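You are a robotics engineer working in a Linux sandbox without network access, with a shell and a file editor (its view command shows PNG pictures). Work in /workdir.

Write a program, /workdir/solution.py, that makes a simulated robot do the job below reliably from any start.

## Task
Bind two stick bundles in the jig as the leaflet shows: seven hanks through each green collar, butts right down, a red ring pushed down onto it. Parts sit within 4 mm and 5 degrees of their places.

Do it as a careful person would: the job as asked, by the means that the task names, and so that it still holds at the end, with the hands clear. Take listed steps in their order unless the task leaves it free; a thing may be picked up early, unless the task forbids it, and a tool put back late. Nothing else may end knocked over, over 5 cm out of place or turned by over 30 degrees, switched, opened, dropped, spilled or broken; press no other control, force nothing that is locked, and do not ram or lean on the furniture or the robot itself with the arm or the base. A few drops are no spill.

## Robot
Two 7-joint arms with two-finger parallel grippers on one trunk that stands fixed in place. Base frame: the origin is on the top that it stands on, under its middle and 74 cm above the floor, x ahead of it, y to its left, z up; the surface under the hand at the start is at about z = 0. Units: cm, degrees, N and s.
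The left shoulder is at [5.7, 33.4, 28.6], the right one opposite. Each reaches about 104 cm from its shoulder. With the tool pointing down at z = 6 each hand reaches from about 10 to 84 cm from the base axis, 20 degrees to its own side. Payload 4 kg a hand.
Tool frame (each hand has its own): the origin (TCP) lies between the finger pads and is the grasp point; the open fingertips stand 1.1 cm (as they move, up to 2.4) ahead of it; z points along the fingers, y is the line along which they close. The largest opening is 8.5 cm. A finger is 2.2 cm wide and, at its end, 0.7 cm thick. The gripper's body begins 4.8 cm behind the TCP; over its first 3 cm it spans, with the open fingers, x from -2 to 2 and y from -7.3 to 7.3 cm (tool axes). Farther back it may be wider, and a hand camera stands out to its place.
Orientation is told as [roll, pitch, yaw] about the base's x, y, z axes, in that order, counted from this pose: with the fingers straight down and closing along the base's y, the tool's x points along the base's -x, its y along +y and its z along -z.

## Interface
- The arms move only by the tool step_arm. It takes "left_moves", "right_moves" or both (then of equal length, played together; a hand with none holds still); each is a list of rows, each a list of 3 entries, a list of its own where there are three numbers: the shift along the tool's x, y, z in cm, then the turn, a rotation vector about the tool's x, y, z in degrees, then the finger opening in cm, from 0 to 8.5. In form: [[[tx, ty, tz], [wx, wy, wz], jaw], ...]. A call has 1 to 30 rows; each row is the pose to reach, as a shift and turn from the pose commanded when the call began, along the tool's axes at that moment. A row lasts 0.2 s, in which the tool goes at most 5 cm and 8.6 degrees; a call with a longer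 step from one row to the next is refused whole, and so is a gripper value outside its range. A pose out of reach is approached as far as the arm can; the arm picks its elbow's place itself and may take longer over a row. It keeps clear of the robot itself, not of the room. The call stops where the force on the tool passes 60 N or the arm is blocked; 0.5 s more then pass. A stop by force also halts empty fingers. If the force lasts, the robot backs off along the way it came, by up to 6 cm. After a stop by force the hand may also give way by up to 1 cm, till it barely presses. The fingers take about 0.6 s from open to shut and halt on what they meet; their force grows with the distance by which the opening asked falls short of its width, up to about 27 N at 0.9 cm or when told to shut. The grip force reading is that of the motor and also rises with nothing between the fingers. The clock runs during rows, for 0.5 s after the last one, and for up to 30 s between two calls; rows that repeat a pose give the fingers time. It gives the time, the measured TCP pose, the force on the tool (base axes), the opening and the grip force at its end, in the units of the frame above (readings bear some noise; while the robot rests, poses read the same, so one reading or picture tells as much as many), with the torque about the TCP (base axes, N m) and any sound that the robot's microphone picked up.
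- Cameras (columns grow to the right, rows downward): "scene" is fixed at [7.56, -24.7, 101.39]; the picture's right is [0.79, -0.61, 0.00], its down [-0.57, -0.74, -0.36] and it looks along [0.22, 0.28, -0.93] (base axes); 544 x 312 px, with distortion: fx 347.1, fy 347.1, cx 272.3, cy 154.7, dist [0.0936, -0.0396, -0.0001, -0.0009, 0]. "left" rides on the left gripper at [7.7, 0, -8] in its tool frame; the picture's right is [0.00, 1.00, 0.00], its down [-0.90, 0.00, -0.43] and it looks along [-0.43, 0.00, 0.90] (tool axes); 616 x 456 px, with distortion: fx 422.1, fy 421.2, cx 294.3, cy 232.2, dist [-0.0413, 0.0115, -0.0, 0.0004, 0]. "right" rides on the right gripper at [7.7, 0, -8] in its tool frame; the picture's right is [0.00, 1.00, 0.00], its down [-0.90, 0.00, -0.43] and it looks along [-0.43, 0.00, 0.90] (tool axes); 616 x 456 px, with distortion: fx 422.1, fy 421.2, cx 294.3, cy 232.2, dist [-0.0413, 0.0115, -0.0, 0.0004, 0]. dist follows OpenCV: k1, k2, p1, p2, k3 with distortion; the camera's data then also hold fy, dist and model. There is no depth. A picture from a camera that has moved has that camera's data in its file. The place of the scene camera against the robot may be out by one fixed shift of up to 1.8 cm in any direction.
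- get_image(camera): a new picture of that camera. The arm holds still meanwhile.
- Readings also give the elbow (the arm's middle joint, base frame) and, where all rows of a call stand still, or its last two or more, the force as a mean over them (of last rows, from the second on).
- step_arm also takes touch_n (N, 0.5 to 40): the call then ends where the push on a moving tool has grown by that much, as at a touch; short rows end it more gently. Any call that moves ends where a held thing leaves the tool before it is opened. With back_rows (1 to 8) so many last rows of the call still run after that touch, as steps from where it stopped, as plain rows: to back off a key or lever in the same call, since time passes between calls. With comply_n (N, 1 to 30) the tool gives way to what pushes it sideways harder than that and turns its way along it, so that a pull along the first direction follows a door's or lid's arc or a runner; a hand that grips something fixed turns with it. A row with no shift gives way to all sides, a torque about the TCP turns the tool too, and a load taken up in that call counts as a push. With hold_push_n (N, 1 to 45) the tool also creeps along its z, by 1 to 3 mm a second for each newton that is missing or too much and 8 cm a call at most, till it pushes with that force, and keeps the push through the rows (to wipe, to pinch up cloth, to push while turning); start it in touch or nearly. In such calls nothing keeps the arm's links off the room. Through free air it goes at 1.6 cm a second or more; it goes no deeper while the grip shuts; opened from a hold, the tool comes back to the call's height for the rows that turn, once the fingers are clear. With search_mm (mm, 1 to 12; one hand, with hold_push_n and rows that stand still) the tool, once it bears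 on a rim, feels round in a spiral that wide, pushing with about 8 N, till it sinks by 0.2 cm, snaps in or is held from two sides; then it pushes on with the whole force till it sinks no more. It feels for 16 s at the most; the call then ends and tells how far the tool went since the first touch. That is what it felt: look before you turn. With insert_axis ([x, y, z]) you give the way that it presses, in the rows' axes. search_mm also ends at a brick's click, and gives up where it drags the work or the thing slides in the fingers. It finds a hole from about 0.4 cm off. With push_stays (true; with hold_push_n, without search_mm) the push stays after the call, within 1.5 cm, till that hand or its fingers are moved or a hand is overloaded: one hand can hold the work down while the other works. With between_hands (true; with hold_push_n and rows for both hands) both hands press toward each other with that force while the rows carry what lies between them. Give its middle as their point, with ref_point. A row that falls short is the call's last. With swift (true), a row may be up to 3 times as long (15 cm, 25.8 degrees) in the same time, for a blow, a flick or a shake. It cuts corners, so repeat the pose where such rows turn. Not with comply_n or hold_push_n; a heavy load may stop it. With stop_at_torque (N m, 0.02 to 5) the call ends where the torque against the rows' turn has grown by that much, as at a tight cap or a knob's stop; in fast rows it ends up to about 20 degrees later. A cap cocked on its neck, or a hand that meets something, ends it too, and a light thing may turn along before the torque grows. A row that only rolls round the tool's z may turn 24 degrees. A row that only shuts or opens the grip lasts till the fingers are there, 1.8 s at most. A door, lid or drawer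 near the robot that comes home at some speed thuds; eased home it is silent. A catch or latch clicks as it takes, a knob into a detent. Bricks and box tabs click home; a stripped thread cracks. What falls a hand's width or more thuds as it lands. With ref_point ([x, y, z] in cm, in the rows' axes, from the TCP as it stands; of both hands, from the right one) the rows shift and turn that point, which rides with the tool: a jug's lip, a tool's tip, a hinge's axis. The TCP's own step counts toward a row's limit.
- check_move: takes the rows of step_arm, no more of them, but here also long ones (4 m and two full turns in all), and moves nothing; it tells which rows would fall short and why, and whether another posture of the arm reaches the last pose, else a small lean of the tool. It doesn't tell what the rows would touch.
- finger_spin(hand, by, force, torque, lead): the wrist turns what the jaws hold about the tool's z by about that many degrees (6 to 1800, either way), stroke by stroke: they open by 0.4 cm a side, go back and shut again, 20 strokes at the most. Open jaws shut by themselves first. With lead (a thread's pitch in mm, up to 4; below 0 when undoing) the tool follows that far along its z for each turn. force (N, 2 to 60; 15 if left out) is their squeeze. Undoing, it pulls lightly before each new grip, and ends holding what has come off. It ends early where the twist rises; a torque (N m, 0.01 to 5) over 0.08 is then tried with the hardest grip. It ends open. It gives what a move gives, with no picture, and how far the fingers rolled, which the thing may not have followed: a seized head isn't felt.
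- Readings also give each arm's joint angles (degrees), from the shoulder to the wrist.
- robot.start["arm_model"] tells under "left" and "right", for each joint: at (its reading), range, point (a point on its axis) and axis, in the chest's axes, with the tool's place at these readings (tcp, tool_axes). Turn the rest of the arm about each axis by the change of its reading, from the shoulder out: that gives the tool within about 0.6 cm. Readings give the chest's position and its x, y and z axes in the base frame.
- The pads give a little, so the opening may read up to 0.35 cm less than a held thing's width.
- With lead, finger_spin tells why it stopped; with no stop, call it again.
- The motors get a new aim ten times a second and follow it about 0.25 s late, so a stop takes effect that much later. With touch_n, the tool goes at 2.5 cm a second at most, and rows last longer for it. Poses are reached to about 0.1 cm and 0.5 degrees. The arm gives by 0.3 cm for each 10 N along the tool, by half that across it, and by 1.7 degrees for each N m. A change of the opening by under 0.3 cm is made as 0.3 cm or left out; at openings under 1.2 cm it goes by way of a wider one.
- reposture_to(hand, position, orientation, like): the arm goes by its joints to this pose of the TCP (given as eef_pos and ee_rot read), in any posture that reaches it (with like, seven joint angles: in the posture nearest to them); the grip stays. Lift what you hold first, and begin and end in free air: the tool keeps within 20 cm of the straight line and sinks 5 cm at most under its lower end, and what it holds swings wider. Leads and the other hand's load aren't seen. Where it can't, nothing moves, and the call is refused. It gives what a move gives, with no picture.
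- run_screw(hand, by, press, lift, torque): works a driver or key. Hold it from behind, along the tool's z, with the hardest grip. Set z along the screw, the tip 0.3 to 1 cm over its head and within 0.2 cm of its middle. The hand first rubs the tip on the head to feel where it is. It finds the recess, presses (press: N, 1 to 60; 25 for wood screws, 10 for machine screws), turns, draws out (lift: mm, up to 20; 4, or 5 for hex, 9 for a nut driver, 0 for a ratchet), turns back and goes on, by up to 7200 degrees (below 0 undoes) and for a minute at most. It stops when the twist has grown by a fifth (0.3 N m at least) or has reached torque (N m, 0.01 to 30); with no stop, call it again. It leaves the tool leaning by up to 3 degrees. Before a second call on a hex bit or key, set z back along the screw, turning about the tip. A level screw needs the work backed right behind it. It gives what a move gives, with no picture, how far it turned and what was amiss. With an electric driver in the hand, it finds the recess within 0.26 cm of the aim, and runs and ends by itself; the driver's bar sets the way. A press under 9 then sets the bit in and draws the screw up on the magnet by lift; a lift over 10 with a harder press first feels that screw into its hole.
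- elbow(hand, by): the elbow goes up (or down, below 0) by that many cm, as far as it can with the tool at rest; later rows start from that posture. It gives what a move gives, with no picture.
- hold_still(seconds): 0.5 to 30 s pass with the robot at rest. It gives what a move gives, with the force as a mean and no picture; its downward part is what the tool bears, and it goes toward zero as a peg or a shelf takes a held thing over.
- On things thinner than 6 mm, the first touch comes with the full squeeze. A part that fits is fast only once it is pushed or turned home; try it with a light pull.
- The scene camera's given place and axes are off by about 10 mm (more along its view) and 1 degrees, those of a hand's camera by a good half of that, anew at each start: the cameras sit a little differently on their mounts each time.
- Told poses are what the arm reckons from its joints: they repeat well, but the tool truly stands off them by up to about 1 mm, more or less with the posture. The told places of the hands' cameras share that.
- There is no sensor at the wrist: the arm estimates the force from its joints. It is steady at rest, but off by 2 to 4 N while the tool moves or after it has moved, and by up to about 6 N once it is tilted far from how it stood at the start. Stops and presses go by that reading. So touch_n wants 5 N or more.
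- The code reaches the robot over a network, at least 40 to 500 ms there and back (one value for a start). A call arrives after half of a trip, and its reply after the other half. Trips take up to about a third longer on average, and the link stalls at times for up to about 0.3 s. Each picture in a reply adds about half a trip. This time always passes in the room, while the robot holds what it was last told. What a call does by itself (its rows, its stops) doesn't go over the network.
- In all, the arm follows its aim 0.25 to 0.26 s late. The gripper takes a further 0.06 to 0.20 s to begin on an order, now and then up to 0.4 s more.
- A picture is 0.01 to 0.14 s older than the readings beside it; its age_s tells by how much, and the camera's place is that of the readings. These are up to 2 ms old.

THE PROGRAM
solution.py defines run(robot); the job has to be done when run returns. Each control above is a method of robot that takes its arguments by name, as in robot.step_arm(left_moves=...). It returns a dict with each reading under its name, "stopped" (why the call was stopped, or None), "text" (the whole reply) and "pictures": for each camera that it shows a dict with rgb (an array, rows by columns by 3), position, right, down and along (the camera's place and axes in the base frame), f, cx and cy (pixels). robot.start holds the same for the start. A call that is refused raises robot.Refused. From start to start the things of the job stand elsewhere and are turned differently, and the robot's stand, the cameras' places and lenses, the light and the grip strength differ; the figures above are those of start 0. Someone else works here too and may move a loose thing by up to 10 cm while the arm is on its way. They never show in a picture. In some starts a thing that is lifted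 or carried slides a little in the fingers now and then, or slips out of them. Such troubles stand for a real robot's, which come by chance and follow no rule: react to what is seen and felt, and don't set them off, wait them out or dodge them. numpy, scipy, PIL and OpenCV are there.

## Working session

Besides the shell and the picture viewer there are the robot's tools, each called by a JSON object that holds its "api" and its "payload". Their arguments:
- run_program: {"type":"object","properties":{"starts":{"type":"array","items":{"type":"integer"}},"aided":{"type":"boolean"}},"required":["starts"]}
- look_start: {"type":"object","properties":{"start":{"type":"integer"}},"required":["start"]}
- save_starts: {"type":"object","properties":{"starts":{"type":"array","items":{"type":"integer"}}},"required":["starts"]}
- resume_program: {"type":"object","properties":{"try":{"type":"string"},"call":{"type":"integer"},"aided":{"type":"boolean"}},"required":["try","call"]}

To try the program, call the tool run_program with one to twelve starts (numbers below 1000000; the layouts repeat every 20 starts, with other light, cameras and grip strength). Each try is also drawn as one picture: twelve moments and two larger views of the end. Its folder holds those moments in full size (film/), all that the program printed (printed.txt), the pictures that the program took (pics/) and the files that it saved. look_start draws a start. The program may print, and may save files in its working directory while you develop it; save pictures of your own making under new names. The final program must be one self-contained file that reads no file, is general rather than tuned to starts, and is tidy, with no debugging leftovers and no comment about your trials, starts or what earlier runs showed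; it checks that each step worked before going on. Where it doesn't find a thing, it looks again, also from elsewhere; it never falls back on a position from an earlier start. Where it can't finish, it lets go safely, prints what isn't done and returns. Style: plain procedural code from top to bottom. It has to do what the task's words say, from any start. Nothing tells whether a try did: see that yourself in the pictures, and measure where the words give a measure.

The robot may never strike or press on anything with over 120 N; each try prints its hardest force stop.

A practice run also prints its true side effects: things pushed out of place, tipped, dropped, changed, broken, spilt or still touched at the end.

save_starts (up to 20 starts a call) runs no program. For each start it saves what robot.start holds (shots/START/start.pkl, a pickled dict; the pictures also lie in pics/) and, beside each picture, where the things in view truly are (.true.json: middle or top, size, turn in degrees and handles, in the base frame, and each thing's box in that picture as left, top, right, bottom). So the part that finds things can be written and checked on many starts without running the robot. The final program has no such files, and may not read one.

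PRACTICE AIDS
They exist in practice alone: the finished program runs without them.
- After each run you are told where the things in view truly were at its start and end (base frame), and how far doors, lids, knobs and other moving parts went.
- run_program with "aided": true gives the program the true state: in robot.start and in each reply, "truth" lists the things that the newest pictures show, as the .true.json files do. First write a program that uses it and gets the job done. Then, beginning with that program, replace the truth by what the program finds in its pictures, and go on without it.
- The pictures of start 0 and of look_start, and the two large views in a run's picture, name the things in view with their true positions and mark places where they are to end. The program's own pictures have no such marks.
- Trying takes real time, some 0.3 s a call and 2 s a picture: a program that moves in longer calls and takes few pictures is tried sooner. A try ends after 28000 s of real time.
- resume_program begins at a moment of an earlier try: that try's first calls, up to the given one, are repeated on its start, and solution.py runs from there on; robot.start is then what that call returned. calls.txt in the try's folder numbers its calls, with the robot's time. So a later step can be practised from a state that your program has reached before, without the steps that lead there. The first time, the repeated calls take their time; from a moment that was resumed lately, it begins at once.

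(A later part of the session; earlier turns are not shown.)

```bash
cd /workdir; cat src/b_vision.py
```

```text
# ---------------------------------------------------------------- pictures

def prepare(shot, hand):
    """A picture with its camera and the measures of colour and edges that the finders use."""
    rgb = shot['rgb'].astype(np.float32)
    log = np.log(cv2.GaussianBlur(rgb, (0, 0), 0.7) + 12)
    slope = cv2.Sobel(log, -1, 1, 0, scale=1 / 8) + 1j * cv2.Sobel(log, -1, 0, 1, scale=1 / 8)
    square = (slope ** 2).sum(2)
    red = log @ np.float32([1, -2, 1])
    return SimpleNamespace(
        hand=hand, shot=shot, log=log, red=red - np.median(red), yellow=log @ np.float32([0.5, 0.5, -1]),
        straw=cv2.GaussianBlur(log @ np.float32([-0.75, 2.5, -1.5]), (0, 0), 1.0),
        edges=square / (abs(square) + 0.002), origin=np.array(shot['position'], float),
        axes=np.column_stack([shot['right'], shot['down'], shot['along']]))


def camera(pic):
    """The true place and axes of a picture's camera."""
    mount = bot.mount[pic.hand]
    return pic.origin + pic.axes @ mount[:3], pic.axes @ Rotation.from_rotvec(mount[3:], degrees=True).as_matrix()


def project(pic, points):
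    """Pixels (column + 1j * row) of points in the base frame."""
    eye, axes = camera(pic)
    seen, shot = (points - eye) @ axes, pic.shot
    ray = (seen[..., 0] + 1j * seen[..., 1]) / np.maximum(seen[..., 2], 1)
    r2 = np.minimum(abs(ray) ** 2, 1.5)
    k1, k2, p1, p2, _ = shot['dist']
    ray = ray * (1 + k1 * r2 + k2 * r2 ** 2) + 2 * r2 * (p2 + 1j * p1) + ray ** 2 * (p2 - 1j * p1)
    return shot['f'] * ray.real + shot['cx'] + 1j * (shot['fy'] * ray.imag + shot['cy'])


def back_project(pic, pixel, z):
    """The point at height z that a pixel shows."""
    eye, axes = camera(pic)
    shot = pic.shot
    lens = np.array([[shot['f'], 0, shot['cx']], [0, shot['fy'], shot['cy']], [0, 0, 1]])
    ray = axes @ [*cv2.undistortPoints(np.array([[pixel]], float), lens, np.array(shot['dist'], float))[0, 0], 1]
    return eye + ray * (z - eye[2]) / min(ray[2], -0.05)


def sample(image, pixels, order=1):
    return map_coordinates(image, [pixels.imag, pixels.real], order=order, mode='nearest')


def inside(pic, pixels):
    rows, columns = pic.red.shape
    return (abs(pixels.real - columns / 2) < columns / 2 - 4) & (abs(pixels.imag - rows / 2) < rows / 2 - 4)


# ---------------------------------------------------------------- outlines: arrays of (point, tangent)

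def circle(x, y, z, radius, count):
    angle = np.arange(count) * 2 * np.pi / count
    out = np.column_stack([np.cos(angle), np.sin(angle), 0 * angle])
    return np.stack([[x, y, z] + radius * out, np.cross(UP, out)], 1)


def rectangle(half_x, half_y, z):
    return np.array([[[x, y, z], [0, 1, 0]] for x in (-half_x, half_x) for y in np.arange(0.5 - half_y, half_y, 0.5)]
                    + [[[x, y, z], [1, 0, 0]] for y in (-half_y, half_y) for x in np.arange(0.5 - half_x, half_x, 0.25)])


def turned(yaw):
    return Rotation.from_euler('z', yaw, degrees=True).as_matrix()


def at(place, x, y, z):
    """The base frame's point for a point given in the axes of a place."""
    return turned(place[2]) @ [x, y, z] + [*place[:2], 0]


def placed(outline, place):
    return outline @ turned(place[2]).T + [[*place[:2], 0], [0, 0, 0]]


def trace(pic, outline):
    """Pixels of an outline, and its normals there."""
    pixels = project(pic, outline[..., 0, :])
    ahead = project(pic, outline[..., 0, :] + 0.01 * outline[..., 1, :]) - pixels
    return pixels, 1j * ahead / (abs(ahead) + 1e-9)


def match(pic, outline, reach, step):
    """Shifts of an outline on a level grid, and how well each follows the picture's edges (up to 1)."""
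    xs, ys = (np.arange(-r, r + step / 2, step) for r in reach)
    shifts = np.stack(np.meshgrid(xs, ys, 0.0, indexing='ij'), -1)[:, :, 0]
    score = 0
    for (point, _), normal in zip(outline, trace(pic, outline)[1]):
        pixels = project(pic, point + shifts)
        score = score + (sample(pic.edges, pixels, 0) / normal ** 2).real * inside(pic, pixels)
    return shifts, score / len(outline)


def edges_near(pic, outline, reach):
    """The strongest edge across each point of an outline: pixels, normals and whether there is one."""
    pixels, normals = trace(pic, outline)
    steps = np.arange(-reach - 0.5, reach + 0.6, 0.1)
    across = pixels[:, None] + steps * normals[:, None]
    light = np.exp(pic.log)
    slope = np.linalg.norm([gaussian_filter1d(sample(light[..., c], across), 5, order=1, mode='nearest')
                            for c in range(3)], axis=0)
    best = slope.argmax(1)
    found = (abs(steps[best]) < reach - 0.3) & (slope.max(1) > 0.4) & inside(pic, pixels)
    return pixels + steps[best] * normals, normals, found


def misfit(pic, outline, edges):
    pixels, normals, found = edges
    return ((project(pic, outline[:, 0]) - pixels) / normals).real[found]


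# ---------------------------------------------------------------- the jig and the racks

RIM = np.concatenate([circle(0, 0, RIM_Z, radius, 48) for radius in (3.36, 2.63)])
JIG = np.concatenate([placed(RIM, (0, y, 0)) for y in (-SOCKET_Y, SOCKET_Y)]
                     + [circle(x, y, 1.33, 0.35, 10) for x in (-3, 3) for y in (-11.8, 11.8)])
RACK = rectangle(4.5, 9.5, RACK_Z)


def find_jig(pic):
    """The jig's place, from the rims of its two sockets, or None."""
    middle = back_project(pic, (pic.shot['cx'], pic.shot['cy']), 0)
    shifts, score = match(pic, placed(RIM[::2], (*middle[:2], 0)), (30, 30), 0.2)
    peaks = (score == maximum_filter(score, 15)) & (score > 0.3)
    pairs = [(s + t, a, b) for (s, a), (t, b) in combinations(zip(score[peaks], shifts[peaks] + middle), 2)
             if abs(np.linalg.norm(a - b) - 2 * SOCKET_Y) < 0.7]
    if not pairs:
        return None
    _, a, b = max(pairs, key=lambda pair: pair[0])
    along = (a - b) * np.sign(a[1] - b[1])
    return np.array([*(a + b)[:2] / 2, np.degrees(np.arctan2(-along[0], along[1]))])


def calibrate(hand, pics, place):
    """Fits the hand camera's mount and the jig's place to several views. Returns the place, or None."""
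    def rim_errors(v, rims):
        bot.mount[hand] = v[3:]
        errors = np.array([project(pic, at(v, 0, y, RIM_Z)) - pixel for pic, y, pixel in rims])
        return np.concatenate([errors.real, errors.imag, v[3:]])

    def edge_errors(v, edges):
        bot.mount[hand] = v[3:]
        return np.concatenate([misfit(pic, placed(JIG, v), e) for pic, e in zip(pics, edges)] + [v[3:]])

    v = np.r_[place, np.zeros(6)]
    for reach, step, lowest in ((3, 0.1, 30), (0.4, 0.04, 0)):
        bot.mount[hand], rims = v[3:], []
        for pic, y in product(pics, (-SOCKET_Y, SOCKET_Y)):
            centre = at(v, 0, y, RIM_Z)
            shifts, score = match(pic, placed(RIM[::2], (*centre[:2], 0)), (reach, reach), step)
            if score.max() > 0.4 and pic.origin[2] > lowest:
                rims.append((pic, y, project(pic, centre + shifts[score == score.max()][0])))
        if len(rims) < 6:
            return None
        v = least_squares(rim_errors, v, args=(rims,), loss='soft_l1').x
    for reach in (3, 2, 2):
        bot.mount[hand] = v[3:]
        edges = [edges_near(pic, placed(JIG, v), reach) for pic in pics]
        v = least_squares(edge_errors, v, args=(edges,), loss='soft_l1', f_scale=0.3).x
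    errors = edge_errors(v, edges)
    note('calibrate', hand, len(rims), v, len(errors), np.median(abs(errors)))
    return v[:3] if np.median(abs(errors)) < 0.45 else None


def refine(pic, outline, place):
    """A place shifted so that the outline lies on the picture's edges, or None where it doesn't."""
    shift = np.zeros(2)
    for reach in (4, 2):
        edges = edges_near(pic, placed(outline, place + [*shift, 0]), reach * max(1, 30 / pic.origin[2]))
        if edges[2].sum() < 30:
            return None
        fit = least_squares(lambda v: misfit(pic, placed(outline, place + [*v, 0]), edges), shift,
                            loss='cauchy', f_scale=0.5)
        shift = fit.x
    note('refine', shift, len(fit.fun), np.mean(abs(fit.fun) < 1))
    return place + [*shift, 0] if np.mean(abs(fit.fun) < 1) > 0.4 else None


def find_rack(pic, near):
    """The place of the rack that stands near the given place, or None."""
    tries = [(*match(pic, placed(RACK[::2], near + [0, 0, turn]), (8, 8), 0.1), turn) for turn in (-4, -2, 0, 2, 4)]
    shifts, score, turn = max(tries, key=lambda t: t[1].max())
    note('rack', score.max(), shifts[score == score.max()][0], turn)
    if score.max() < 0.25:
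        return None
    return refine(pic, RACK, near + [*shifts[score == score.max()][0, :2], turn])


# ---------------------------------------------------------------- collars and rings ("bands")

def band_mask(pic, kind):
    """The pixels that have a band's colour."""
    return np.uint8(pic.red > 0.4 if kind == 'ring' else pic.red < -0.35)


def silhouette(eye, centre, axis, height):
    """Points on a band's outer border and on its hole's, as seen from an eye, and which of the latter show."""
    rise = (eye - centre) @ axis
    axis, rise = axis * np.sign(rise), max(abs(rise), 0.1)
    toward = eye - centre - rise * axis
    away = np.linalg.norm(toward)
    angle = np.arange(48) * np.pi / 24
    out = (np.outer(np.cos(angle), toward) + np.outer(np.sin(angle), np.cross(axis, toward))) / away
    facing = np.cos(angle) * away
    outer = centre + BAND_R * out + np.outer(np.where(facing > BAND_R, -0.5, 0.5), axis * (height - 0.2))
    inner = centre + BORE_R * out + np.outer(np.where(facing > BORE_R, 0.5, -0.5), axis * (height - 0.4))
    return outer, inner, 2 * abs(facing - BORE_R) * BORE_R * rise > 1.2 * height * (away ** 2 + BORE_R ** 2)


def fit_band(pics, kind, centre, axis, slack, tilt=0.0):
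    """Fits a band to the border of its colour, from a guess that may be off by slack (x, y, z) and tilt.

    Returns its centre and axis, and the share of its outline that lies on that border.
    """
    sights = []
    for pic in pics:
        mask, eye = band_mask(pic, kind), camera(pic)[0]
        gap = cv2.distanceTransform(1 - mask, cv2.DIST_L2, 5) - cv2.distanceTransform(mask, cv2.DIST_L2, 5)
        sights.append((pic, eye, cv2.GaussianBlur(gap, (0, 0), 1.0), pic.shot['f'] / np.linalg.norm(centre - eye)))
    freedom = np.array([*slack, *[np.radians(tilt)] * 3, 0.05])

    def pose(v):
        return centre + (v * freedom)[:3], Rotation.from_rotvec((v * freedom)[3:6]).apply(axis)

    def errors(v, holes):
        band = pose(v)
        for (pic, eye, gap, scale), open_part in zip(sights, holes):
            outer, inner, _ = silhouette(eye, *band, HEIGHT[kind])
            pixels = project(pic, np.concatenate([outer, inner[open_part]]))
            yield np.where(inside(pic, pixels), sample(gap, pixels) / scale + v[6] * freedom[6], 1)

    def cost(v, holes, spread):
        return sum(np.log1p((error / spread) ** 2).mean() for error in errors(v, holes)) + 0.01 * v @ v

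    v = np.zeros(7)
    for spread in (0.5, 0.1):
        holes = [silhouette(sight[1], *pose(v), HEIGHT[kind])[2] for sight in sights]
        v = minimize(cost, v, args=(holes, spread), method='BFGS', options={'eps': 0.01, 'gtol': 1e-3}).x
    shares = [np.mean(abs(error) < max(0.13, 1.2 / sight[3])) for error, sight in zip(errors(v, holes), sights)]
    centre, axis = pose(v)
    return centre, axis * np.copysign(1, axis[2]), np.mean(shares)


def patches(pic, kind):
    """The middle pixels of the patches that have a band's colour and about its size."""
    mask = cv2.morphologyEx(band_mask(pic, kind), cv2.MORPH_CLOSE, np.ones((11, 11), np.uint8))
    for x, y, wide, high, area in cv2.connectedComponentsWithStats(mask)[2][1:]:
        pixel = (x + wide / 2, y + high / 2)
        scale = pic.shot['f'] / np.linalg.norm(back_project(pic, pixel, 1) - pic.origin)
        if area > 2 * scale ** 2 and 3.5 < max(wide, high) / scale < 14:
            yield pixel


def band_pose(pics, kind, near):
    """The centre, axis and quality of the band that several pictures show near a point, level or not."""
    def fit(axis, tilt):
        centre, axis, _ = fit_band(pics, kind, near, axis, (1, 1, 2), tilt)
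        shares = sorted(fit_band([pic], kind, centre, axis, (0.1, 0.1, 0))[2] for pic in pics)
        return centre, axis, np.mean(shares[-2:])

    level = fit(UP, 0)
    if level[2] > 0.85:
        return level
    tilted = max((fit(turned(yaw) @ [np.sin(tilt), 0, np.cos(tilt)], 20)
                  for tilt, yaws in ((0.5, (0, 120, 240)), (1.5, (0, 60, 120))) for yaw in yaws), key=lambda band: band[2])
    note('level', level, 'tilted', tilted)
    return tilted if tilted[2] > level[2] + 0.1 and tilted[1][2] < 0.985 else level


def find_bands(pics, kind):
    """The bands of a kind over the table that at least two of the pictures show, as (centre, axis, quality)."""
    cover = [cv2.GaussianBlur(band_mask(pic, kind).astype(np.float32), (0, 0), 14) for pic in pics]
    sightings, found = [], []
    for pic in pics:
        for pixel in patches(pic, kind):
            ray = np.array([back_project(pic, pixel, z) for z in np.arange(1, 28, 0.5)])
            covered = np.array([sample(image, project(other, ray)) * inside(other, project(other, ray))
                                for other, image in zip(pics, cover)])
            best = np.sqrt(covered).sum(0).argmax()
            sightings.append((ray[best], [other for other, amount in zip(pics, covered[:, best]) if amount > 0.05]))
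    for near, showing in sorted(sightings, key=lambda sighting: -len(sighting[1])):
        if len(showing) > 1 and near[0] > TABLE_EDGE_X and all(np.linalg.norm(near - band[0]) > 3.5 for band in found):
            found.append(band_pose(showing, kind, near))
            note('band', kind, near, len(showing), *found[-1])
    return [band for band in found if band[0][2] > 0]


def ring_height(pic, middle):
    """The height of the lower edge of a ring round the bundle that stands at middle, or None."""
    toward = np.angle(complex(*(camera(pic)[0] - middle)[:2])) + np.linspace(-0.8, 0.8, 17)
    zs = np.arange(RIM_Z, BUNDLE_TOP_Z + 4, 0.1)
    x, y = middle[0] + BAND_R * np.cos(toward), middle[1] + BAND_R * np.sin(toward)
    pixels = project(pic, np.stack(np.broadcast_arrays(x, y, zs[:, None]), -1))
    red = (sample(band_mask(pic, 'ring'), pixels, 0) * inside(pic, pixels)).mean(1)
    edge = np.correlate(red, np.repeat([-1, 1], 12) / 12)
    note('ring height', zs[edge.argmax() + 12], edge.max())
    return zs[edge.argmax() + 12] - BAND_BEVEL if edge.max() > 0.2 else None


# ---------------------------------------------------------------- a hank between the fingers

def peaks(profile):
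    """A profile in units of its usual spread."""
    return profile / (1.5 * np.median(abs(profile)) + 1e-9)


def fit_hank(pic, grip, axes, length):
    """Measures a hank that hangs from the grip point along the z of axes, about length long.

    Returns its butt, the direction from top to butt, and how clearly both ties showed.
    """
    eye = (camera(pic)[0] - grip) @ axes

    def seen(image, x, y, z):
        return sample(image, project(pic, grip + np.stack(np.broadcast_arrays(x, y, z), -1) @ axes.T))

    # Sideways: the straight strip that stands out best.
    zs, ys = np.arange(5, length - 1, 0.4), np.arange(-3.5, 3.51, 0.025)
    strip = 0
    for image in (pic.yellow, -0.3 * pic.log[..., 2]):
        slope = np.clip(gaussian_filter1d(seen(image, 0, ys, zs[:, None]), 2.5, order=1), -0.03, 0.03)
        strip = strip + np.roll(slope, 23, 1) - np.roll(slope, -23, 1)
    y_top, y_butt = np.meshgrid(np.arange(-0.5, 0.51, 0.02), np.arange(-2.8, 2.81, 0.02))
    line = y_top[..., None] + (y_butt - y_top)[..., None] * zs / length
    score = map_coordinates(strip, [np.indices(line.shape)[2], (line - ys[0]) / 0.025], order=1).mean(-1)
    y_top, y_butt = y_top.flat[score.argmax()], y_butt.flat[score.argmax()]

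    # Lengthways: the white ties and the butt, by the angle under which the camera sees them.
    rays = np.arange(1, 40, 0.02)
    slant = np.tan(np.radians(rays))[:, None]
    depth = np.minimum((eye[0] - HANK_R) / slant, length - eye[2])
    round_ = np.radians(np.linspace(-50, 50, 13))
    front = (eye[0] - depth * slant + HANK_R * (np.cos(round_) - 1),
             y_top + (y_butt - y_top) * (eye[2] + depth) / length + HANK_R * np.sin(round_), eye[2] + depth)
    straw = seen(pic.yellow, *front).mean(1)
    tie = peaks(gaussian_filter1d(straw - 0.5 * seen(pic.log[..., 2], *front).mean(1), 9, order=2))
    butt = peaks(gaussian_filter1d(straw, 12, order=1))

    def marks(x_butt, slide):
        levels = [length + slide - height for height in (0.75, *TIES)]
        return [np.degrees(np.arctan2(eye[0] - HANK_R - x_butt * z / (length + slide), z - eye[2])) for z in levels]

    grid = np.meshgrid(np.arange(-5, 5, 0.04), np.arange(-1.5, 2.9, 0.05))
    score = sum(weight * np.arcsinh(np.interp(mark, rays, profile) / 2)
                for mark, profile, weight in zip(marks(*grid), (butt, tie, tie), (0.7, 1, 1)))
    score -= 0.15 * sum(np.log1p((values / 0.3) ** 2) for values in grid)
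    guess = [values.flat[score.argmax()] for values in grid]
    found = [np.where(abs(rays - mark) < 0.3, profile, -np.inf).argmax()
             for mark, profile in zip(marks(*guess), (butt, tie, tie))]
    x_butt, slide = least_squares(lambda v: (marks(*v) - rays[found]) / [0.15, 0.04, 0.06], guess, loss='cauchy').x
    down = axes @ [x_butt, y_butt - y_top, length + slide]
    note('hank', np.array([x_butt, slide, y_top, y_butt]), marks(x_butt, slide) - rays[found], np.array([butt[found[0]], *tie[found[1:]]]))
    return grip + axes @ [x_butt, y_butt, length + slide], down / np.linalg.norm(down), tie[found[1:]].min()
```

```bash
cd /workdir; cat src/ba_stray.py src/c_motion.py
```

```text
# ---------------------------------------------------------------- a hank that has fallen

def blank_out(pic, standing):
    """Marks what tells nothing of a fallen hank: the open fingers, the collars and the standing hanks (balls)."""
    rows, columns = pic.red.shape
    pic.blank = cv2.dilate(band_mask(pic, 'collar'), np.ones((5, 5), np.uint8))
    pic.blank[int(0.64 * rows):, abs(np.arange(columns) - pic.shot['cx']) > 0.2 * columns] = 1
    eye, axes = camera(pic)
    for pixel, depth, radius in zip(project(pic, standing[:, :3]), (standing[:, :3] - eye) @ axes[:, 2], standing[:, 3]):
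        cv2.circle(pic.blank, (int(pixel.real), int(pixel.imag)), int(radius * pic.shot['f'] / max(depth, 5)), 1, -1)


def in_view(pic, pixels):
    return inside(pic, pixels) & (sample(pic.blank, pixels, 0) == 0)


def straw_cloud(pics, spot):
    """Points round the spot that show as thin straw from every side."""
    grid = np.mgrid[-36:36:0.5, -36:36:0.5].reshape(2, -1).T + spot[:2]
    cloud = []
    for z in np.arange(HANK_R, 30, 0.6):
        points, votes = np.column_stack([grid, np.full(len(grid), z)]), np.zeros((2, len(grid)))
        for pic in pics:
            size = int(pic.shot['f'] / max(pic.origin[2] - z, 12)) * 2 + 1
            thin = cv2.morphologyEx(pic.straw, cv2.MORPH_TOPHAT, np.ones((size, size), np.uint8))
            pixels = project(pic, points)
            shown, found = in_view(pic, pixels), sample(thin, pixels, 0) > 0.14
            votes += [shown & found, shown & ~found]
            alive = votes[1] <= len(pics) // 5
            points, votes = points[alive], votes[:, alive]
        cloud.append(points[votes[0] >= 3 + votes[1]])
    return np.concatenate(cloud)


def strip(pics, point, direction, marks):
    """How far a strip as wide as a hank stands out from both its sides, per picture and mark along a line."""
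    points, contrast = point + marks[:, None] * direction, []
    for pic in pics:
        across = np.cross(point - camera(pic)[0], direction)
        pixels = project(pic, points + np.multiply.outer([-0.3, 0, 0.3, -0.9, 0.9], across / np.linalg.norm(across))[:, None])
        values = sample(pic.straw, pixels)
        contrast.append(np.ma.array(values[:3].mean(0) - values[3:].max(0), mask=~in_view(pic, pixels[1])))
    return np.ma.array(contrast)


def straight_runs(cloud):
    """Lines (point, direction) through the longest straight runs of a cloud."""
    dice = np.random.default_rng(0)
    for _ in range(6):
        if len(cloud) < 20:
            return
        best = (0, None)
        for a, b in cloud[dice.integers(len(cloud), size=(500, 2))]:
            if 5 < np.linalg.norm(b - a) < HANK_LENGTH:
                direction = (b - a) / np.linalg.norm(b - a)
                near = np.linalg.norm(np.cross(cloud - a, direction), axis=1) < 0.7
                best = max(best, (len(np.unique(((cloud[near] - a) @ direction).round())) + near.sum() / 100, near), key=lambda b: b[0])
        if best[0] < 9:
            return
        point = cloud[best[1]].mean(0)
        direction = np.linalg.svd(cloud[best[1]] - point, full_matrices=False)[2][0]
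        yield point, direction
        cloud = cloud[np.linalg.norm(np.cross(cloud - point, direction), axis=1) > 1.6]


def fit_run(pics, point, direction):
    """Fits a hank's length of a line to the pictures. Returns its middle, direction and quality."""
    half = np.arange(-12, 12.1, 0.5)

    def quality(middle, way):
        shown = np.tanh(strip(pics, middle, way, half) / 0.15).clip(0)
        return np.mean(shown.sum(0).filled(0) / np.maximum(shown.count(0), 2))

    for _ in range(2):
        point = max((point + t * direction for t in np.arange(-12, 12.1, 0.5)), key=lambda p: quality(p, direction))
        sideways = np.linalg.svd(direction[None])[2][1:]

        def line(v):
            way = direction + v[2:] @ sideways / 12
            return point + v[:2] @ sideways, way / np.linalg.norm(way)

        fit = minimize(lambda v: -quality(*line(v)), np.zeros(4), method='Nelder-Mead',
                       options={'initial_simplex': 0.5 * np.eye(5, 4), 'xatol': 0.02})
        point, direction = line(fit.x)
    shown = np.tanh(strip(pics, point, direction, half) / 0.15).clip(0)
    return point, direction, np.mean((shown.sum(0).filled(0) - 1.5).clip(0) / (np.maximum(shown.count(0), 3) - 1.5))


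def hank_ends(pics, middle, direction):
    """The top of the hank along a line and its direction to the butt, and how well its ends and ties show."""
    marks = np.arange(-20, 20, 0.05)
    contrast, straw = strip(pics, middle, direction, marks), []
    for pic in pics:
        toward = np.cross(direction, np.cross(camera(pic)[0] - middle, direction))
        surface = middle + marks[:, None] * direction + HANK_R * toward / np.linalg.norm(toward)
        straw.append(sample(pic.yellow, project(pic, surface)))
    rise, dip = (np.tanh(np.ma.array(slope, mask=contrast.mask).mean(0).filled(0)) for slope in (
        gaussian_filter1d(contrast.data.clip(0, 0.4), 6, order=1) / 0.015, gaussian_filter1d(straw, 5, order=2) / 0.002))

    def score(centre, sign):
        butt, *ties, top = centre + sign * (HANK_LENGTH / 2 - np.array([0, *TIES, HANK_LENGTH]))
        return (np.interp(ties, marks, dip).sum() + sign * (0.5 * np.interp(top, marks, rise) - np.interp(butt, marks, rise))
                - 0.02 * centre ** 2)

    signs = (-1, 1) if abs(direction[2]) < 0.4 else (-np.sign(direction[2]),)
    centre, sign = max(product(np.arange(-6, 6, 0.05), signs), key=lambda pair: score(*pair))
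    note('ends', centre, score(centre, sign), max(score(c, -sign) for c in np.arange(-6, 6, 0.05)))
    return middle + (centre - sign * HANK_LENGTH / 2) * direction, sign * direction, score(centre, sign)


def find_hank(pics, spot):
    """The fallen hank that the pictures show best round a spot, as (top, direction to the butt, quality), or None."""
    runs = [fit_run(pics, *line) for line in straight_runs(straw_cloud(pics, spot))]
    note('runs', *[f'{np.round(m, 1)} {np.round(d, 2)} {q:.2f}' for m, d, q in runs if q > 0.15])
    for middle, direction, quality in sorted(runs, key=lambda run: -run[2]):
        if quality > 0.25 and -2 < middle[2] - abs(direction[2]) * HANK_LENGTH / 2 < 9:
            top, down, marks = hank_ends(pics, middle, direction)
            if marks > 0.75:
                return top, down, quality
    return None


# ---------------------------------------------------------------- moving

def posed(point, yaw, pitch=0.0, roll=0.0):
    return np.array([*point, yaw, pitch, roll], float)


def pointing(point, yaw, direction):
    """The pose with the fingers along a direction."""
    x, y, z = direction @ turned(yaw)
    return posed(point, yaw, np.degrees(np.arctan2(-x, -z)), np.degrees(np.arcsin(y)))


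def tool_axes(pose):
    return Rotation.from_euler('xyz', pose[..., [5, 4, 3]], degrees=True).as_matrix() * [-1, 1, -1]


def measured(hand):
    """The tool's point and axes as the arm reads them."""
    turn = Rotation.from_euler('xyz', bot.now[hand + '_ee_rot'], degrees=True)
    return np.array(bot.now[hand + '_eef_pos']), turn.as_matrix() * [-1, 1, -1]


def width(hand):
    return bot.now[hand + '_gripper_width']


def between(poses, step, turn):
    """Poses along the straight lines through the given ones, without the first."""
    rows = [max(np.linalg.norm(change[:3]) / step, abs(change[3:]).sum() / turn) for change in np.diff(poses, axis=0)]
    return np.concatenate([np.linspace(a, b, int(count) + 2)[1:] for a, b, count in zip(poses, poses[1:], rows)])


def rows_for(hand, way):
    point, axes = bot.sent[hand]
    return {hand + '_moves': [[((pose[:3] - point) @ axes).tolist(),
                               Rotation.from_matrix(axes.T @ tool_axes(pose)).as_rotvec(degrees=True).tolist(),
                               bot.jaw[hand]] for pose in way]}


def astray(hand, pose):
    """How far the tool is off a pose, in units of what is normal."""
    point, axes = measured(hand)
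    return np.maximum(np.linalg.norm(point - pose[..., :3], axis=-1) / 0.3,
                      np.linalg.norm(axes - tool_axes(pose), axis=(-1, -2)) / 0.025)


def order(control, **arguments):
    try:
        return getattr(bot.robot, control)(**arguments)
    except bot.robot.Refused as refusal:
        raise Mishap(f'{control} was refused: {refusal}') from refusal


def play(hand, way, **until):
    """One call of the arm along the way. Keeps track of the commanded pose; tells whether it got there."""
    bot.now = order('step_arm', **rows_for(hand, way), **until)
    reached = way[-1]
    short = 'out of reach' in bot.now['text'] and astray(hand, reached) > 1
    if bot.now['stopped'] or short:
        line = between([bot.aim[hand], *way], 0.05, 0.2)
        reached = line[astray(hand, line).argmin()]
    bot.aim[hand], bot.sent[hand] = reached, measured(hand) if short else (reached[:3], tool_axes(reached))
    if bot.held[hand] and width(hand) < 0.5 * bot.held[hand]:
        bot.held[hand] = 0
        raise Slip('the part slipped out of the fingers')
    if short:
        raise Mishap('the arm could not reach its pose')
    return not bot.now['stopped']


def move(hand, *poses, step=4.0, touch=None):
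    """Goes through the poses; short ones keep the angles before them. With touch (N), False tells of one."""
    full = [bot.aim[hand]]
    for pose in poses:
        full.append(np.array([*pose, *full[-1][len(pose):]], float))
    way = between(full, step, 8)
    for first in range(0, len(way), 30):
        if not play(hand, way[first:first + 30], **({'touch_n': touch} if touch else {})):
            if touch:
                return False
            raise Mishap(bot.now['stopped'])
    if not touch and astray(hand, way[-1]) > 1:
        note('ASTRAY', hand, astray(hand, way[-1]))
        bot.sent[hand] = measured(hand)
        play(hand, way[-1:])
    return True


def shifted(pose, shift):
    return pose + posed(shift, 0)


def lifted(pose, z):
    return shifted(pose, UP * max(0, z - pose[2]))


def jaws(hand, opening):
    """Sets the opening and returns the width reached."""
    bot.jaw[hand], bot.held[hand] = float(opening), 0
    play(hand, [bot.aim[hand]])
    return width(hand)


def grasp(hand, least, most):
    """Shuts the fingers on a part whose width has to lie between least and most."""
    opening = bot.jaw[hand]
    if not least < jaws(hand, 0) < most:
        jaws(hand, opening)
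        raise Mishap('the fingers did not close on the part')
    bot.held[hand], bot.origin[hand] = width(hand), bot.aim[hand]


def in_tool(hand, point):
    origin, axes = measured(hand)
    return (point - origin) @ axes


def in_base(hand, point):
    origin, axes = measured(hand)
    return origin + axes @ point


def steered(hand, point, target):
    """The pose that brings a point of the tool to the target, at the present angles."""
    return shifted(bot.aim[hand], target - in_base(hand, point))


def look(hand):
    return prepare(order('get_image', camera=hand)['pictures'][hand], hand)


def view(target, height, yaw, pitch):
    """The pose in which the camera looks at a spot of the table from a height."""
    axes = tool_axes(posed((0, 0, 0), yaw, pitch))
    along = axes @ [-np.sin(np.radians(CAMERA_TILT)), 0, np.cos(np.radians(CAMERA_TILT))]
    return posed([*target[:2], 0] + along * height / along[2] - axes @ CAMERA, yaw, pitch)


def park(hand):
    """Raises the hand, takes it aside and sets the arm in its elbow-up posture."""
    home = posed((38, 42 * SIDE[hand], 44), 90 * SIDE[hand])
    with suppress(Mishap):
        move(hand, lifted(bot.aim[hand], 37))
    bot.now = order('reposture_to', hand=hand, position=home[:3].tolist(), orientation=[0, 0, home[3]],
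                    like=[-16, 3, 0, 80, 0, 98, 106])
    bot.aim[hand], bot.sent[hand] = home, (home[:3], tool_axes(home))


def reachable(hand, way):
    reply = order('check_move', **rows_for(hand, between([bot.aim[hand], *way], 40, 100)))
    if 'every row is in reach' not in reply['text']:
        note('CHECK', hand, way[-1], reply['text'][:300])
    return 'every row is in reach' in reply['text']


def take_turn(hand):
    """Clears the work area for a hand."""
    if bot.working == OTHER[hand]:
        park(OTHER[hand])
    bot.working = hand


# ---------------------------------------------------------------- keeping clear of things

def rod(a, b, radius):
    """A rod as a row of balls (x, y, z, radius)."""
    points = np.linspace(a, b, int(np.linalg.norm(np.subtract(a, b)) / radius) + 2)
    return np.column_stack([points, np.full(len(points), radius)])


def hand_shape(opening):
    """The hand with its camera and its wrist as balls, in the tool's axes."""
    pad, tip = opening / 2, 2.4 - opening / 9
    half = np.array([(0.5, pad + 0.4, tip - 0.6, 0.7), (-0.5, pad + 0.4, tip - 0.6, 0.7), (0, pad + 0.9, tip - 2.2, 1.2),
                     (0, 2.4 + 0.37 * opening, -2.8, 2.0), (0, 4.4 + opening / 9, -6.7, 2.2), (5.8, 2.6, -15.5, 2.6)])
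    return np.concatenate([half, half * [1, -1, 1, 1], rod((0, 0, -12), (0, 0, -27), 3.9),
                           [(0, 0, -8, 3.0), (-4, 0, -10.2, 2.6), (7.9, 0, -10, 2.2), (0, 0, -WRIST, 5.5)]])


ROBOT = np.concatenate([rod((0, 0, 0), (0, 0, 3), 5.8), rod((4.5, 0, 10), (-8, 0, 10), 3.5),
                        rod((1, 0, 10), (-13, 0, 66), 2.6)] + [rod((6, y, 0), (6, y, 29), 5.5) for y in (-33, 33)])


def standing_hanks():
    """The hanks in the racks and in the sockets, as balls."""
    things = [np.zeros((0, 4))]
    for side in SIDE:
        things += [np.linspace([*hole(side, i) + 3 * UP, 0.8], [*hole(side, i) + [0.8, 0, 24.5], 1.5], 30)
                   for i in bot.holes[side]]
        things += [np.linspace([*cell(side, bot.jig[side], bearing) + 5 * UP, 0.8],
                               [*cell(side, bot.jig[side], bearing) + 26 * UP, 1.1], 30) for bearing in bot.cells[side]]
    return np.concatenate(things)


def obstacles(hand, spot, bare):
    """What the hand has to keep clear of when it works at a spot; low things don't count for a bare way round it."""
    jig = bot.jig[hand]
    things = [rod(at(jig, x, -12, 0), at(jig, x, 12, 0), 1.3) for x in (-3, 3)]
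    for side in SIDE:
        things += [[(*socket(side, 1.5, jig), 3.4), (*socket(side, 4, jig), 2.7)]]
        things += [rod(at(bot.rack[side], x, -7.5, 1.6), at(bot.rack[side], x, 7.5, 1.6), 2.5) for x in (-2.3, 2.3)]
    things += [[(*centre - 0.5 * UP, 2.6)] for bands in bot.bands.values() for centre, _ in bands]
    things = np.concatenate(things)
    matter = (np.linalg.norm(things[:, :2] - spot[:2], axis=1) >= bare) & (things[:, 2] + things[:, 3] > spot[2] + 0.8)
    y = 33 * SIDE[OTHER[hand]]
    return np.concatenate([things[matter], standing_hanks(), ROBOT, rod((6, y, 29), (8, y, 70), 5.5)])


def margins(hand, poses, shape, things):
    """How far, at the worst of the poses, the arm keeps from things, from the leaflet and from its joints' ends."""
    axes, shoulder = tool_axes(poses), np.array([6, 33 * SIDE[hand], 28.6])
    wrist = poses[:, :3] - WRIST * axes[:, :, 2]
    span = np.linalg.norm(wrist - shoulder, axis=1, keepdims=True)
    out = (wrist - shoulder) / span
    normal = np.cross(UP, out) / np.linalg.norm(out[:, :2], axis=1, keepdims=True)
    cosine = np.clip((UPPER_ARM ** 2 + span ** 2 - FOREARM ** 2) / (2 * UPPER_ARM * span), -1, 1)
    elbow = shoulder + UPPER_ARM * (cosine * out + np.sqrt(1 - cosine ** 2) * np.cross(out, normal))
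    hinge = np.cross(wrist - elbow, axes[:, :, 2])

    def angle(a, b):
        return np.degrees(np.arctan2(np.linalg.norm(np.cross(a, b), axis=1), (a * b).sum(1)))

    bend = angle(wrist - elbow, axes[:, :, 2])
    joints = [span - 25, 70.5 - span, (bend - 10) / 4, (118 - bend) / 4, (130 - angle(hinge, normal)) / 4,
              np.maximum(165 - angle(hinge, -axes[:, :, 1]), 0) / 4]
    balls = np.concatenate([poses[:, None, :3] + shape[:, :3] @ axes.transpose(0, 2, 1),
                            np.linspace(wrist, elbow, 6, axis=1)[:, 1:]], 1).reshape(-1, 3)
    radii = np.tile(np.r_[shape[:, 3], [5.0] * 5], len(poses))
    distance, nearest = KDTree(things[:, :3]).query(balls, 10)
    ahead = (balls - [*bot.jig[hand][:2], 0]) @ turned(bot.jig[hand][2])
    leaflet = np.maximum(0.87 * (10.5 - ahead[:, 0]) + 0.5 * ahead[:, 2], ahead[:, 2] - 28)
    return np.array([((distance - things[nearest, 3]).min(1) - radii).min(), (leaflet - radii).min(),
                     *map(np.min, joints)])


def routes(hand, goal):
    """Ways to a pose: up to a low or a high level, across directly or by the front of the jig, and down."""
    front = posed(at(bot.jig[hand], -5, SIDE[hand] * SOCKET_Y, 0), 90 * SIDE[hand], goal[4])
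    return [[lifted(bot.aim[hand], z), *[lifted(pose, z) for pose in via], lifted(goal, z), goal]
            for z, via in ((13, []), (TRAVEL_Z, []), (TRAVEL_Z, [front]))]


def options(hand, ways, spot, bare, opening, dislike=0.0):
    """The clear ones among a hand's ways to work at a spot, as (cost, hand, way)."""
    things, shape, clear = obstacles(hand, spot, bare), hand_shape(opening), []
    for way in ways:
        gaps = margins(hand, between([bot.aim[hand], *way], 3, 12), shape, things)
        yaw, pitch, roll = way[-1][3:]
        plainness = np.hypot(pitch, roll) / 30 + abs(yaw - 90 * SIDE[hand]) / 100 + way[-2][2] / 50 + len(way) / 4
        failures = sum(np.linalg.norm((way[-1] - pose) * [1, 1, 1, 0.05, 0.1, 0.1]) < 2 for pose in bot.failed)
        if gaps.min() > -0.3:
            clear.append(((np.maximum(2.5 - gaps, 0) ** 2).sum() + plainness + 3 * failures + dislike, hand, way))
    return clear


def best_way(choices):
    """The hand and the way of the cheapest option that is in the arm's reach."""
    for cost, hand, way in sorted(choices, key=lambda choice: choice[0])[:15]:
        note('way', hand, len(choices), len(way), way[-2][2], way[-1], cost)
        if reachable(hand, way):
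            return hand, way
    raise NoWay('there is no clear way to the part')
```

```bash
cd /workdir; sed -n 1,345p src/d_job.py
```

```text
# ---------------------------------------------------------------- getting to know the bench

def socket(side, z, jig=None):
    return at(bot.jig[side] if jig is None else jig, 0, SIDE[side] * SOCKET_Y, z)


def around(side, jig, bearing, radius):
    """A spot round a socket; bearing 90 is toward the middle of the jig, 180 toward the robot."""
    turn = np.radians(bearing)
    return at(jig, radius * np.cos(turn), SIDE[side] * (SOCKET_Y - radius * np.sin(turn)), 0)


def cell(side, jig, bearing):
    """The spot of a hank in its bundle; the centre one has no bearing."""
    return socket(side, 0, jig) if bearing is None else around(side, jig, bearing, CELL_PITCH - 0.08)


def hole(side, index):
    x, y = HOLES[index]
    return at(bot.rack[side], x, SIDE[side] * y, HOLE_FLOOR_Z)


def work_yaw(hand):
    """The yaw that turns the hand's camera toward the middle of the jig."""
    return 90 * SIDE[hand] + bot.jig[hand][2]


def views(hand, stations):
    """Pictures from stations (x, y toward the hand's own side, height, yaw to that side, pitch), one by one."""
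    take_turn(hand)
    if bot.jaw[hand] < 8.5:
        jaws(hand, 8.5)
    for x, y, height, yaw, pitch in stations:
        goal = view((x, y * SIDE[hand]), height, yaw * SIDE[hand], pitch)
        way = [lifted(bot.aim[hand], TRAVEL_Z), lifted(goal, TRAVEL_Z), goal]
        if reachable(hand, way):
            move(hand, *way)
            yield look(hand)


OVERVIEW = [(27, 2, 55, 90, 25), (27, 30, 55, 90, 25), (16, 14, 52, 120, 15), (14, -8, 55, 90, 25), (38, 10, 52, 90, 15)]
OUTSKIRTS = [(45, 24, 52, 90, 15), (40, 44, 52, 90, 10), (24, 48, 55, 90, 10), (18, 30, 52, 150, 10)]


def learn_jig(hand):
    """Finds the jig and calibrates the hand's camera on it."""
    bot.mount[hand] = np.zeros(6)
    jig = next((place for place in map(find_jig, views(hand, OVERVIEW + OUTSKIRTS)) if place is not None), None)
    if jig is None:
        raise Mishap('the jig was not found')
    x, y = jig[0], jig[1] * SIDE[hand]
    pics = list(views(hand, [(x, y + 2, 42, 20, 20), (x + 10, y + 2, 41, 90, 18), (x - 8, y + 2, 41, 90, 18),
                             (x, y + 5, 41, 170, 5), (x, y + 9, 40, 90, 0), (x, y + 5, 22, 90, 0)]))
    bot.jig[hand] = calibrate(hand, pics, jig)
    if bot.jig[hand] is None:
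        raise Mishap('the views of the jig do not agree')


def learn_rack(hand):
    near = at(bot.jig[hand], RACK_OFFSET[0], SIDE[hand] * RACK_OFFSET[1], 0) + [0, 0, bot.jig[hand][2]]
    x, y = near[0], near[1] * SIDE[hand]
    for pic in views(hand, [(x - 2, y - 2, 43, 90, 10), (x - 6, y, 48, 90, 20), (x + 5, y - 4, 48, 90, 15)]):
        bot.rack[hand] = find_rack(pic, near)
        if bot.rack[hand] is not None:
            return
    raise Mishap('the rack was not found')


def jig_in(pic):
    """The jig's place as this very picture has it, so that the errors of the arm's posture drop out."""
    place = refine(pic, JIG, bot.jig[pic.hand])
    return bot.jig[pic.hand] if place is None else place


def apart(a, b):
    """The level distance of two points."""
    return np.linalg.norm(a[:2] - b[:2])


def loose_bands(pics, kind):
    """The bands of a kind, as (centre, axis), but for those at a socket that has its collar."""
    return [(centre, axis) for centre, axis, quality in find_bands(pics, kind)
            if quality > 0.55 and all(apart(centre, socket(side, 0)) > 3 for side in bot.collars)]


def survey(side, kind):
    """Looks over the bench for the loose bands; returns the one of a kind that is handiest for a side."""
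    pics = []
    for hand, stations in product((side, OTHER[side]), (OVERVIEW, OUTSKIRTS)):
        pics += views(hand, stations)
        bot.bands = {name: loose_bands(pics, name) for name in HEIGHT}
        if bot.bands[kind]:
            take_turn(side)
            return max(bot.bands[kind], key=lambda band: band[0][1] * SIDE[side] + 100 * (
                min(apart(band[0], socket(side, 0)), apart(band[0], shelf(side))) < 3.5))
    raise NoWay(f'no loose {kind} was found')


# ---------------------------------------------------------------- handling bands

YAWS = np.arange(-60, 301, 15)
PITCHES = (0, -15, 15, -30, 30, -45, 45)
BAND_OPENING = 7.0


def shelf(side):
    """A spot on the rack's top from which a ring can be taken from the side."""
    return at(bot.rack[side], 0, -6.5 * SIDE[side], RACK_Z)


def band_grip(kind, spot, yaw, pitch):
    """The pose that has a band, resting at the spot, between the ends of the pads."""
    pose = posed(spot, yaw, pitch)
    clear = 1.3 if kind == 'collar' else 0.45
    rise = clear + 0.9 * np.cos(np.radians(pitch)) + 1.1 * abs(np.sin(np.radians(pitch)))
    return shifted(pose, rise * UP - 1.2 * tool_axes(pose)[:, 2])


def way_to_band(hand, kind, spot, angles, height):
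    """The best way to a band's spot at one of the (yaw, pitch), with a last stop at a height above it."""
    grips = [band_grip(kind, spot, *pair) for pair in angles]
    ways = [[*way, grip] for grip in grips
            for way in routes(hand, shifted(grip, (height - 5) * UP - 5 * tool_axes(grip)[:, 2]))]
    return best_way(options(hand, ways, spot, 2.2, BAND_OPENING))[1]


def level_pitch(axis):
    """The pitch that levels a band whose axis is given in the tool's axes."""
    return -np.degrees(np.arctan(axis[0] / axis[2]))


def pick_band(hand, kind, band, angles):
    """Takes a band. Returns its centre and its axis in the tool's axes."""
    centre, axis = band
    spot = centre - UP * (axis[2] * HEIGHT[kind] / 2 + np.hypot(*axis[:2]) * BAND_R)
    for floor in (0, RACK_Z):
        if abs(spot[2] - floor) < 0.8:
            centre, spot = centre + UP * (floor - spot[2]), spot + UP * (floor - spot[2])
    *way, grip = way_to_band(hand, kind, spot, angles, 9)
    jaws(hand, BAND_OPENING)
    move(hand, *way)
    seen, _, quality = fit_band([look(hand)], kind, centre, axis, (1, 1, 0))
    note('pick', kind, centre, axis, seen - centre, quality)
    if quality < 0.3 or apart(seen, centre) > 1.5:
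        raise Mishap(f'the {kind} is no longer where it was')
    grip = shifted(grip, seen - centre)
    bot.failed.append(grip)
    move(hand, shifted(grip, 3.5 * UP - 4 * (spot[2] > 5) * tool_axes(grip)[:, 2]))
    if not move(hand, grip, step=0.5, touch=8):
        if bot.aim[hand][2] > grip[2] + 0.6:
            raise Mishap(f'the fingers met something beside the {kind}')
        move(hand, shifted(bot.aim[hand], 0.2 * UP))
    grasp(hand, 4.3, 5.2)
    bot.failed.pop()
    bot.bands[kind] = [other for other in bot.bands[kind] if apart(other[0], centre) > 2]
    return in_tool(hand, seen), axis @ measured(hand)[1]


def held_band(hand, kind, centre):
    """Measures the band in the fingers and levels it. Returns its centre in the tool's axes, and the jig's place."""
    pic = look(hand)
    tilts = Rotation.from_rotvec(np.outer([0, -25, 25], measured(hand)[1][:, 1]), degrees=True).apply(UP)
    seen, axis, quality = max((fit_band([pic], kind, in_base(hand, centre), axis, (0.5, 0.5, 0.5), 8) for axis in tilts),
                              key=lambda fit: fit[2] + 0.5 * fit[1][2])
    centre, jig, pitch = in_tool(hand, seen), jig_in(pic), level_pitch(axis @ measured(hand)[1])
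    note('held', kind, centre, pitch - bot.aim[hand][4], quality)
    if quality < 0.4:
        raise Mishap(f'the {kind} could not be made out in the fingers')
    if abs(pitch - bot.aim[hand][4]) > 3:
        move(hand, [*bot.aim[hand][:4], pitch])
    return centre, jig


def let_go(hand):
    """Opens the fingers and draws them back from a band."""
    jaws(hand, BAND_OPENING)
    move(hand, shifted(bot.aim[hand], 2 * UP - 5 * tool_axes(bot.aim[hand])[:, 2]))


def set_band(hand, kind, centre, spot_on):
    """Sets the held band down on the spot that spot_on gives for the jig's place."""
    angles = product(SIDE[hand] * YAWS, [bot.aim[hand][4]])
    move(hand, *way_to_band(hand, kind, spot_on(bot.jig[hand]), angles, 11)[:-1])
    for _ in range(3):
        hover = bot.aim[hand]
        centre, jig = held_band(hand, kind, centre)
        rest = spot_on(jig) + UP * HEIGHT[kind] / 2
        move(hand, steered(hand, centre, rest + 3.0 * UP))
        move(hand, steered(hand, centre, rest + 1.4 * UP), step=0.5, touch=6)
        move(hand, steered(hand, centre, rest - 0.6 * UP), step=0.12, touch=6)
        note('set', kind, in_base(hand, centre) - rest, bot.now['stopped'] is not None)
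        if in_base(hand, centre)[2] < rest[2] + 0.4:
            let_go(hand)
            return
        move(hand, lifted(bot.aim[hand], hover[2]), hover)
    raise Mishap(f'the {kind} would not go down to its place')


def lay_flat(hand, kind, band):
    """Takes a band that is tilted or awkward to reach, and lays it flat on a free spot before the jig."""
    take_turn(hand)
    axis = band[1]
    heading = np.degrees(np.arctan2(axis[1], axis[0]))
    yaws = SIDE[hand] * YAWS if axis[2] == 1 else yaws_along(hand, heading)
    angles = [(yaw, pitch) for yaw, pitch in product(yaws, PITCHES)
              if abs(level_pitch(axis @ tool_axes(posed(UP, yaw, pitch)))) < 50]
    centre, axis = pick_band(hand, kind, band, angles)
    move(hand, shifted(bot.aim[hand], 8 * UP))
    taken = [other for bands in bot.bands.values() for other, _ in bands]
    spot = max((at(bot.jig[hand], -9.5, y, 0) for y in (0, 4, -4, 8, -8, 12, -12)),
               key=lambda spot: min([10, apart(spot, ROBOT[0]) - 6] + [apart(spot, other) for other in taken]))
    move(hand, *way_to_band(hand, kind, spot, product(SIDE[hand] * YAWS, [level_pitch(axis)]), 9)[:-1])
    move(hand, steered(hand, centre, spot + 4.5 * UP))
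    move(hand, steered(hand, centre, spot), step=0.2, touch=6)
    let_go(hand)


def yaws_along(hand, heading):
    """The yaws within the hand's range at which its fingers close across a heading."""
    return [yaw for yaw in heading + 180 * np.arange(-3, 4) if YAWS[0] <= yaw * SIDE[hand] <= YAWS[-1]]


def bring_band(side, kind, band, spot_on):
    """Brings a loose band to a spot; one that lies badly is laid flat first, by whichever hand can."""
    if band[1][2] == 1:
        with suppress(NoWay):
            centre, _ = pick_band(side, kind, band, product(SIDE[side] * YAWS, PITCHES))
    if bot.held[side]:
        return set_band(side, kind, centre, spot_on)
    try:
        lay_flat(side, kind, band)
    except NoWay:
        put_back(side)
        lay_flat(OTHER[side], kind, band)
    raise Mishap(f'the {kind} had to be laid flat first')


def put_back(hand):
    """Sets what the hand holds down where it was taken from, and lets go."""
    if bot.held[hand]:
        origin = bot.origin[hand]
        front = at(bot.jig[hand], -7.5, SIDE[hand] * 12, TRAVEL_Z)
        move(hand, lifted(bot.aim[hand], TRAVEL_Z), front, lifted(origin, TRAVEL_Z), step=3)
        move(hand, lifted(origin, origin[2] + 5))
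        move(hand, origin, step=0.3, touch=6)
        jaws(hand, width(hand) + 2)
        move(hand, shifted(bot.aim[hand], 2 * UP - 5 * tool_axes(bot.aim[hand])[:, 2]))


# ---------------------------------------------------------------- step 1: the collars

def collar_error(hand):
    """How far the collar in the hand's socket is off its middle, seen from straight above; None if there is none."""
    pose = posed((0, 0, 0), work_yaw(hand), 12)
    pose = shifted(pose, socket(hand, 33) - tool_axes(pose) @ CAMERA)
    move(hand, lifted(bot.aim[hand], TRAVEL_Z), lifted(pose, TRAVEL_Z), pose)
    pic = look(hand)
    middle = socket(hand, LEDGE_Z + HEIGHT['collar'] / 2, jig_in(pic))
    centre, _, quality = fit_band([pic], 'collar', middle, UP, (0.5, 0.5, 0))
    note('collar', centre - middle, quality)
    return centre - middle if quality > 0.45 else None


def centre_collar(hand, error):
    """Takes hold of the collar in its socket and shifts it by its error."""
    grip = band_grip('collar', socket(hand, LEDGE_Z), work_yaw(hand), 0)
    along = tool_axes(grip)[:, 0]
    jaws(hand, BAND_OPENING)
    move(hand, shifted(grip, 12 * UP), shifted(grip, 3 * UP))
    move(hand, grip, step=0.5, touch=8)
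    grasp(hand, 4.3, 5.2)
    start = measured(hand)[0]
    move(hand, shifted(grip, 0.5 * UP))
    move(hand, steered(hand, np.zeros(3), start - along * (error @ along)), step=0.1, touch=6)
    let_go(hand)


def seat_collar(side):
    band = survey(side, 'collar')
    if np.linalg.norm(band[0] - socket(side, LEDGE_Z + HEIGHT['collar'] / 2)) > 0.6 or band[1][2] < 1:
        bring_band(side, 'collar', band, lambda jig: socket(side, LEDGE_Z, jig))
    for allowed in (0.12, 0.15, 0.25):
        error = collar_error(side)
        if error is None:
            break
        if np.linalg.norm(error) < allowed:
            return
        centre_collar(side, error)
    raise Mishap('the collar does not sit in the middle of its socket')


# ---------------------------------------------------------------- steps 2 and 3: the hanks

CELLS = (None, 30, 330, 90, 270, 150, 210)
HANK_GRIP_Z, CARRY_Z, RELEASE_Z = 25.2, 33.0, BUNDLE_TOP_Z + 2.6
HANK_OPENING = 3.0


def take_hank(hand):
    """Draws the nearest hank from the hand's rack. Once a hank has fallen, it is first set straight in its hole."""
    spot = hole(hand, bot.holes[hand][0]) * [1, 1, 0]
    for turn in (90, 0) if bot.shaken else (0,):
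        jaws(hand, 4.2)
        move(hand, lifted(bot.aim[hand], 30), posed(spot + 30 * UP, work_yaw(hand) + turn * SIDE[hand]))
        if not move(hand, spot + HANK_GRIP_Z * UP, step=0.6, touch=7):
            bot.shaken = True
            raise Mishap('the fingers met something beside a hank')
        if turn:
            jaws(hand, 1.4)
    bot.holes[hand].pop(0)
    bot.strays[hand].append(spot)
    grasp(hand, 0.7, 1.5)
    move(hand, spot + CARRY_Z * UP, step=2)


def carry_hank(hand, side):
    """Takes an upright hank out between the standing ones and holds it before a socket."""
    start, goal = bot.aim[hand], stand(hand, side)
    standing = KDTree(np.vstack([standing_hanks(), ROBOT[:1]])[:, :2])

    def cost(way):
        points = between([start, *way], 0.5, 90)[:, :2]
        return len(points) / 20 + (np.maximum(3 - standing.query(points)[0], 0) ** 2).sum()

    steps = [shifted(start, turned(heading)[:, 0] * length) for heading in range(0, 360, 30) for length in (0, 4, 8)]
    move(hand, *min(([step, np.r_[goal[0], step[1] + aside, goal[2:]], goal] for step in steps for aside in (0, -5, 5)),
                    key=cost), step=3)


def stand(hand, side):
    """The pose in which a hand holds a hank before a socket."""
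    return posed(around(side, bot.jig[hand], 180, 7.5) + CARRY_Z * UP, work_yaw(hand))


def held_hank(hand):
    """Measures the hank in the fingers and sets it upright. Returns its butt in the tool's axes, and the jig's place."""
    for _ in range(3):
        pic = look(hand)
        butt, down, clarity = fit_hank(pic, *measured(hand), HANK_GRIP_Z - HOLE_FLOOR_Z)
        if clarity > 3:
            butt, pitch = in_tool(hand, butt), level_pitch(down @ measured(hand)[1])
            if abs(pitch - bot.aim[hand][4]) > 1:
                move(hand, [*bot.aim[hand][:4], pitch])
```

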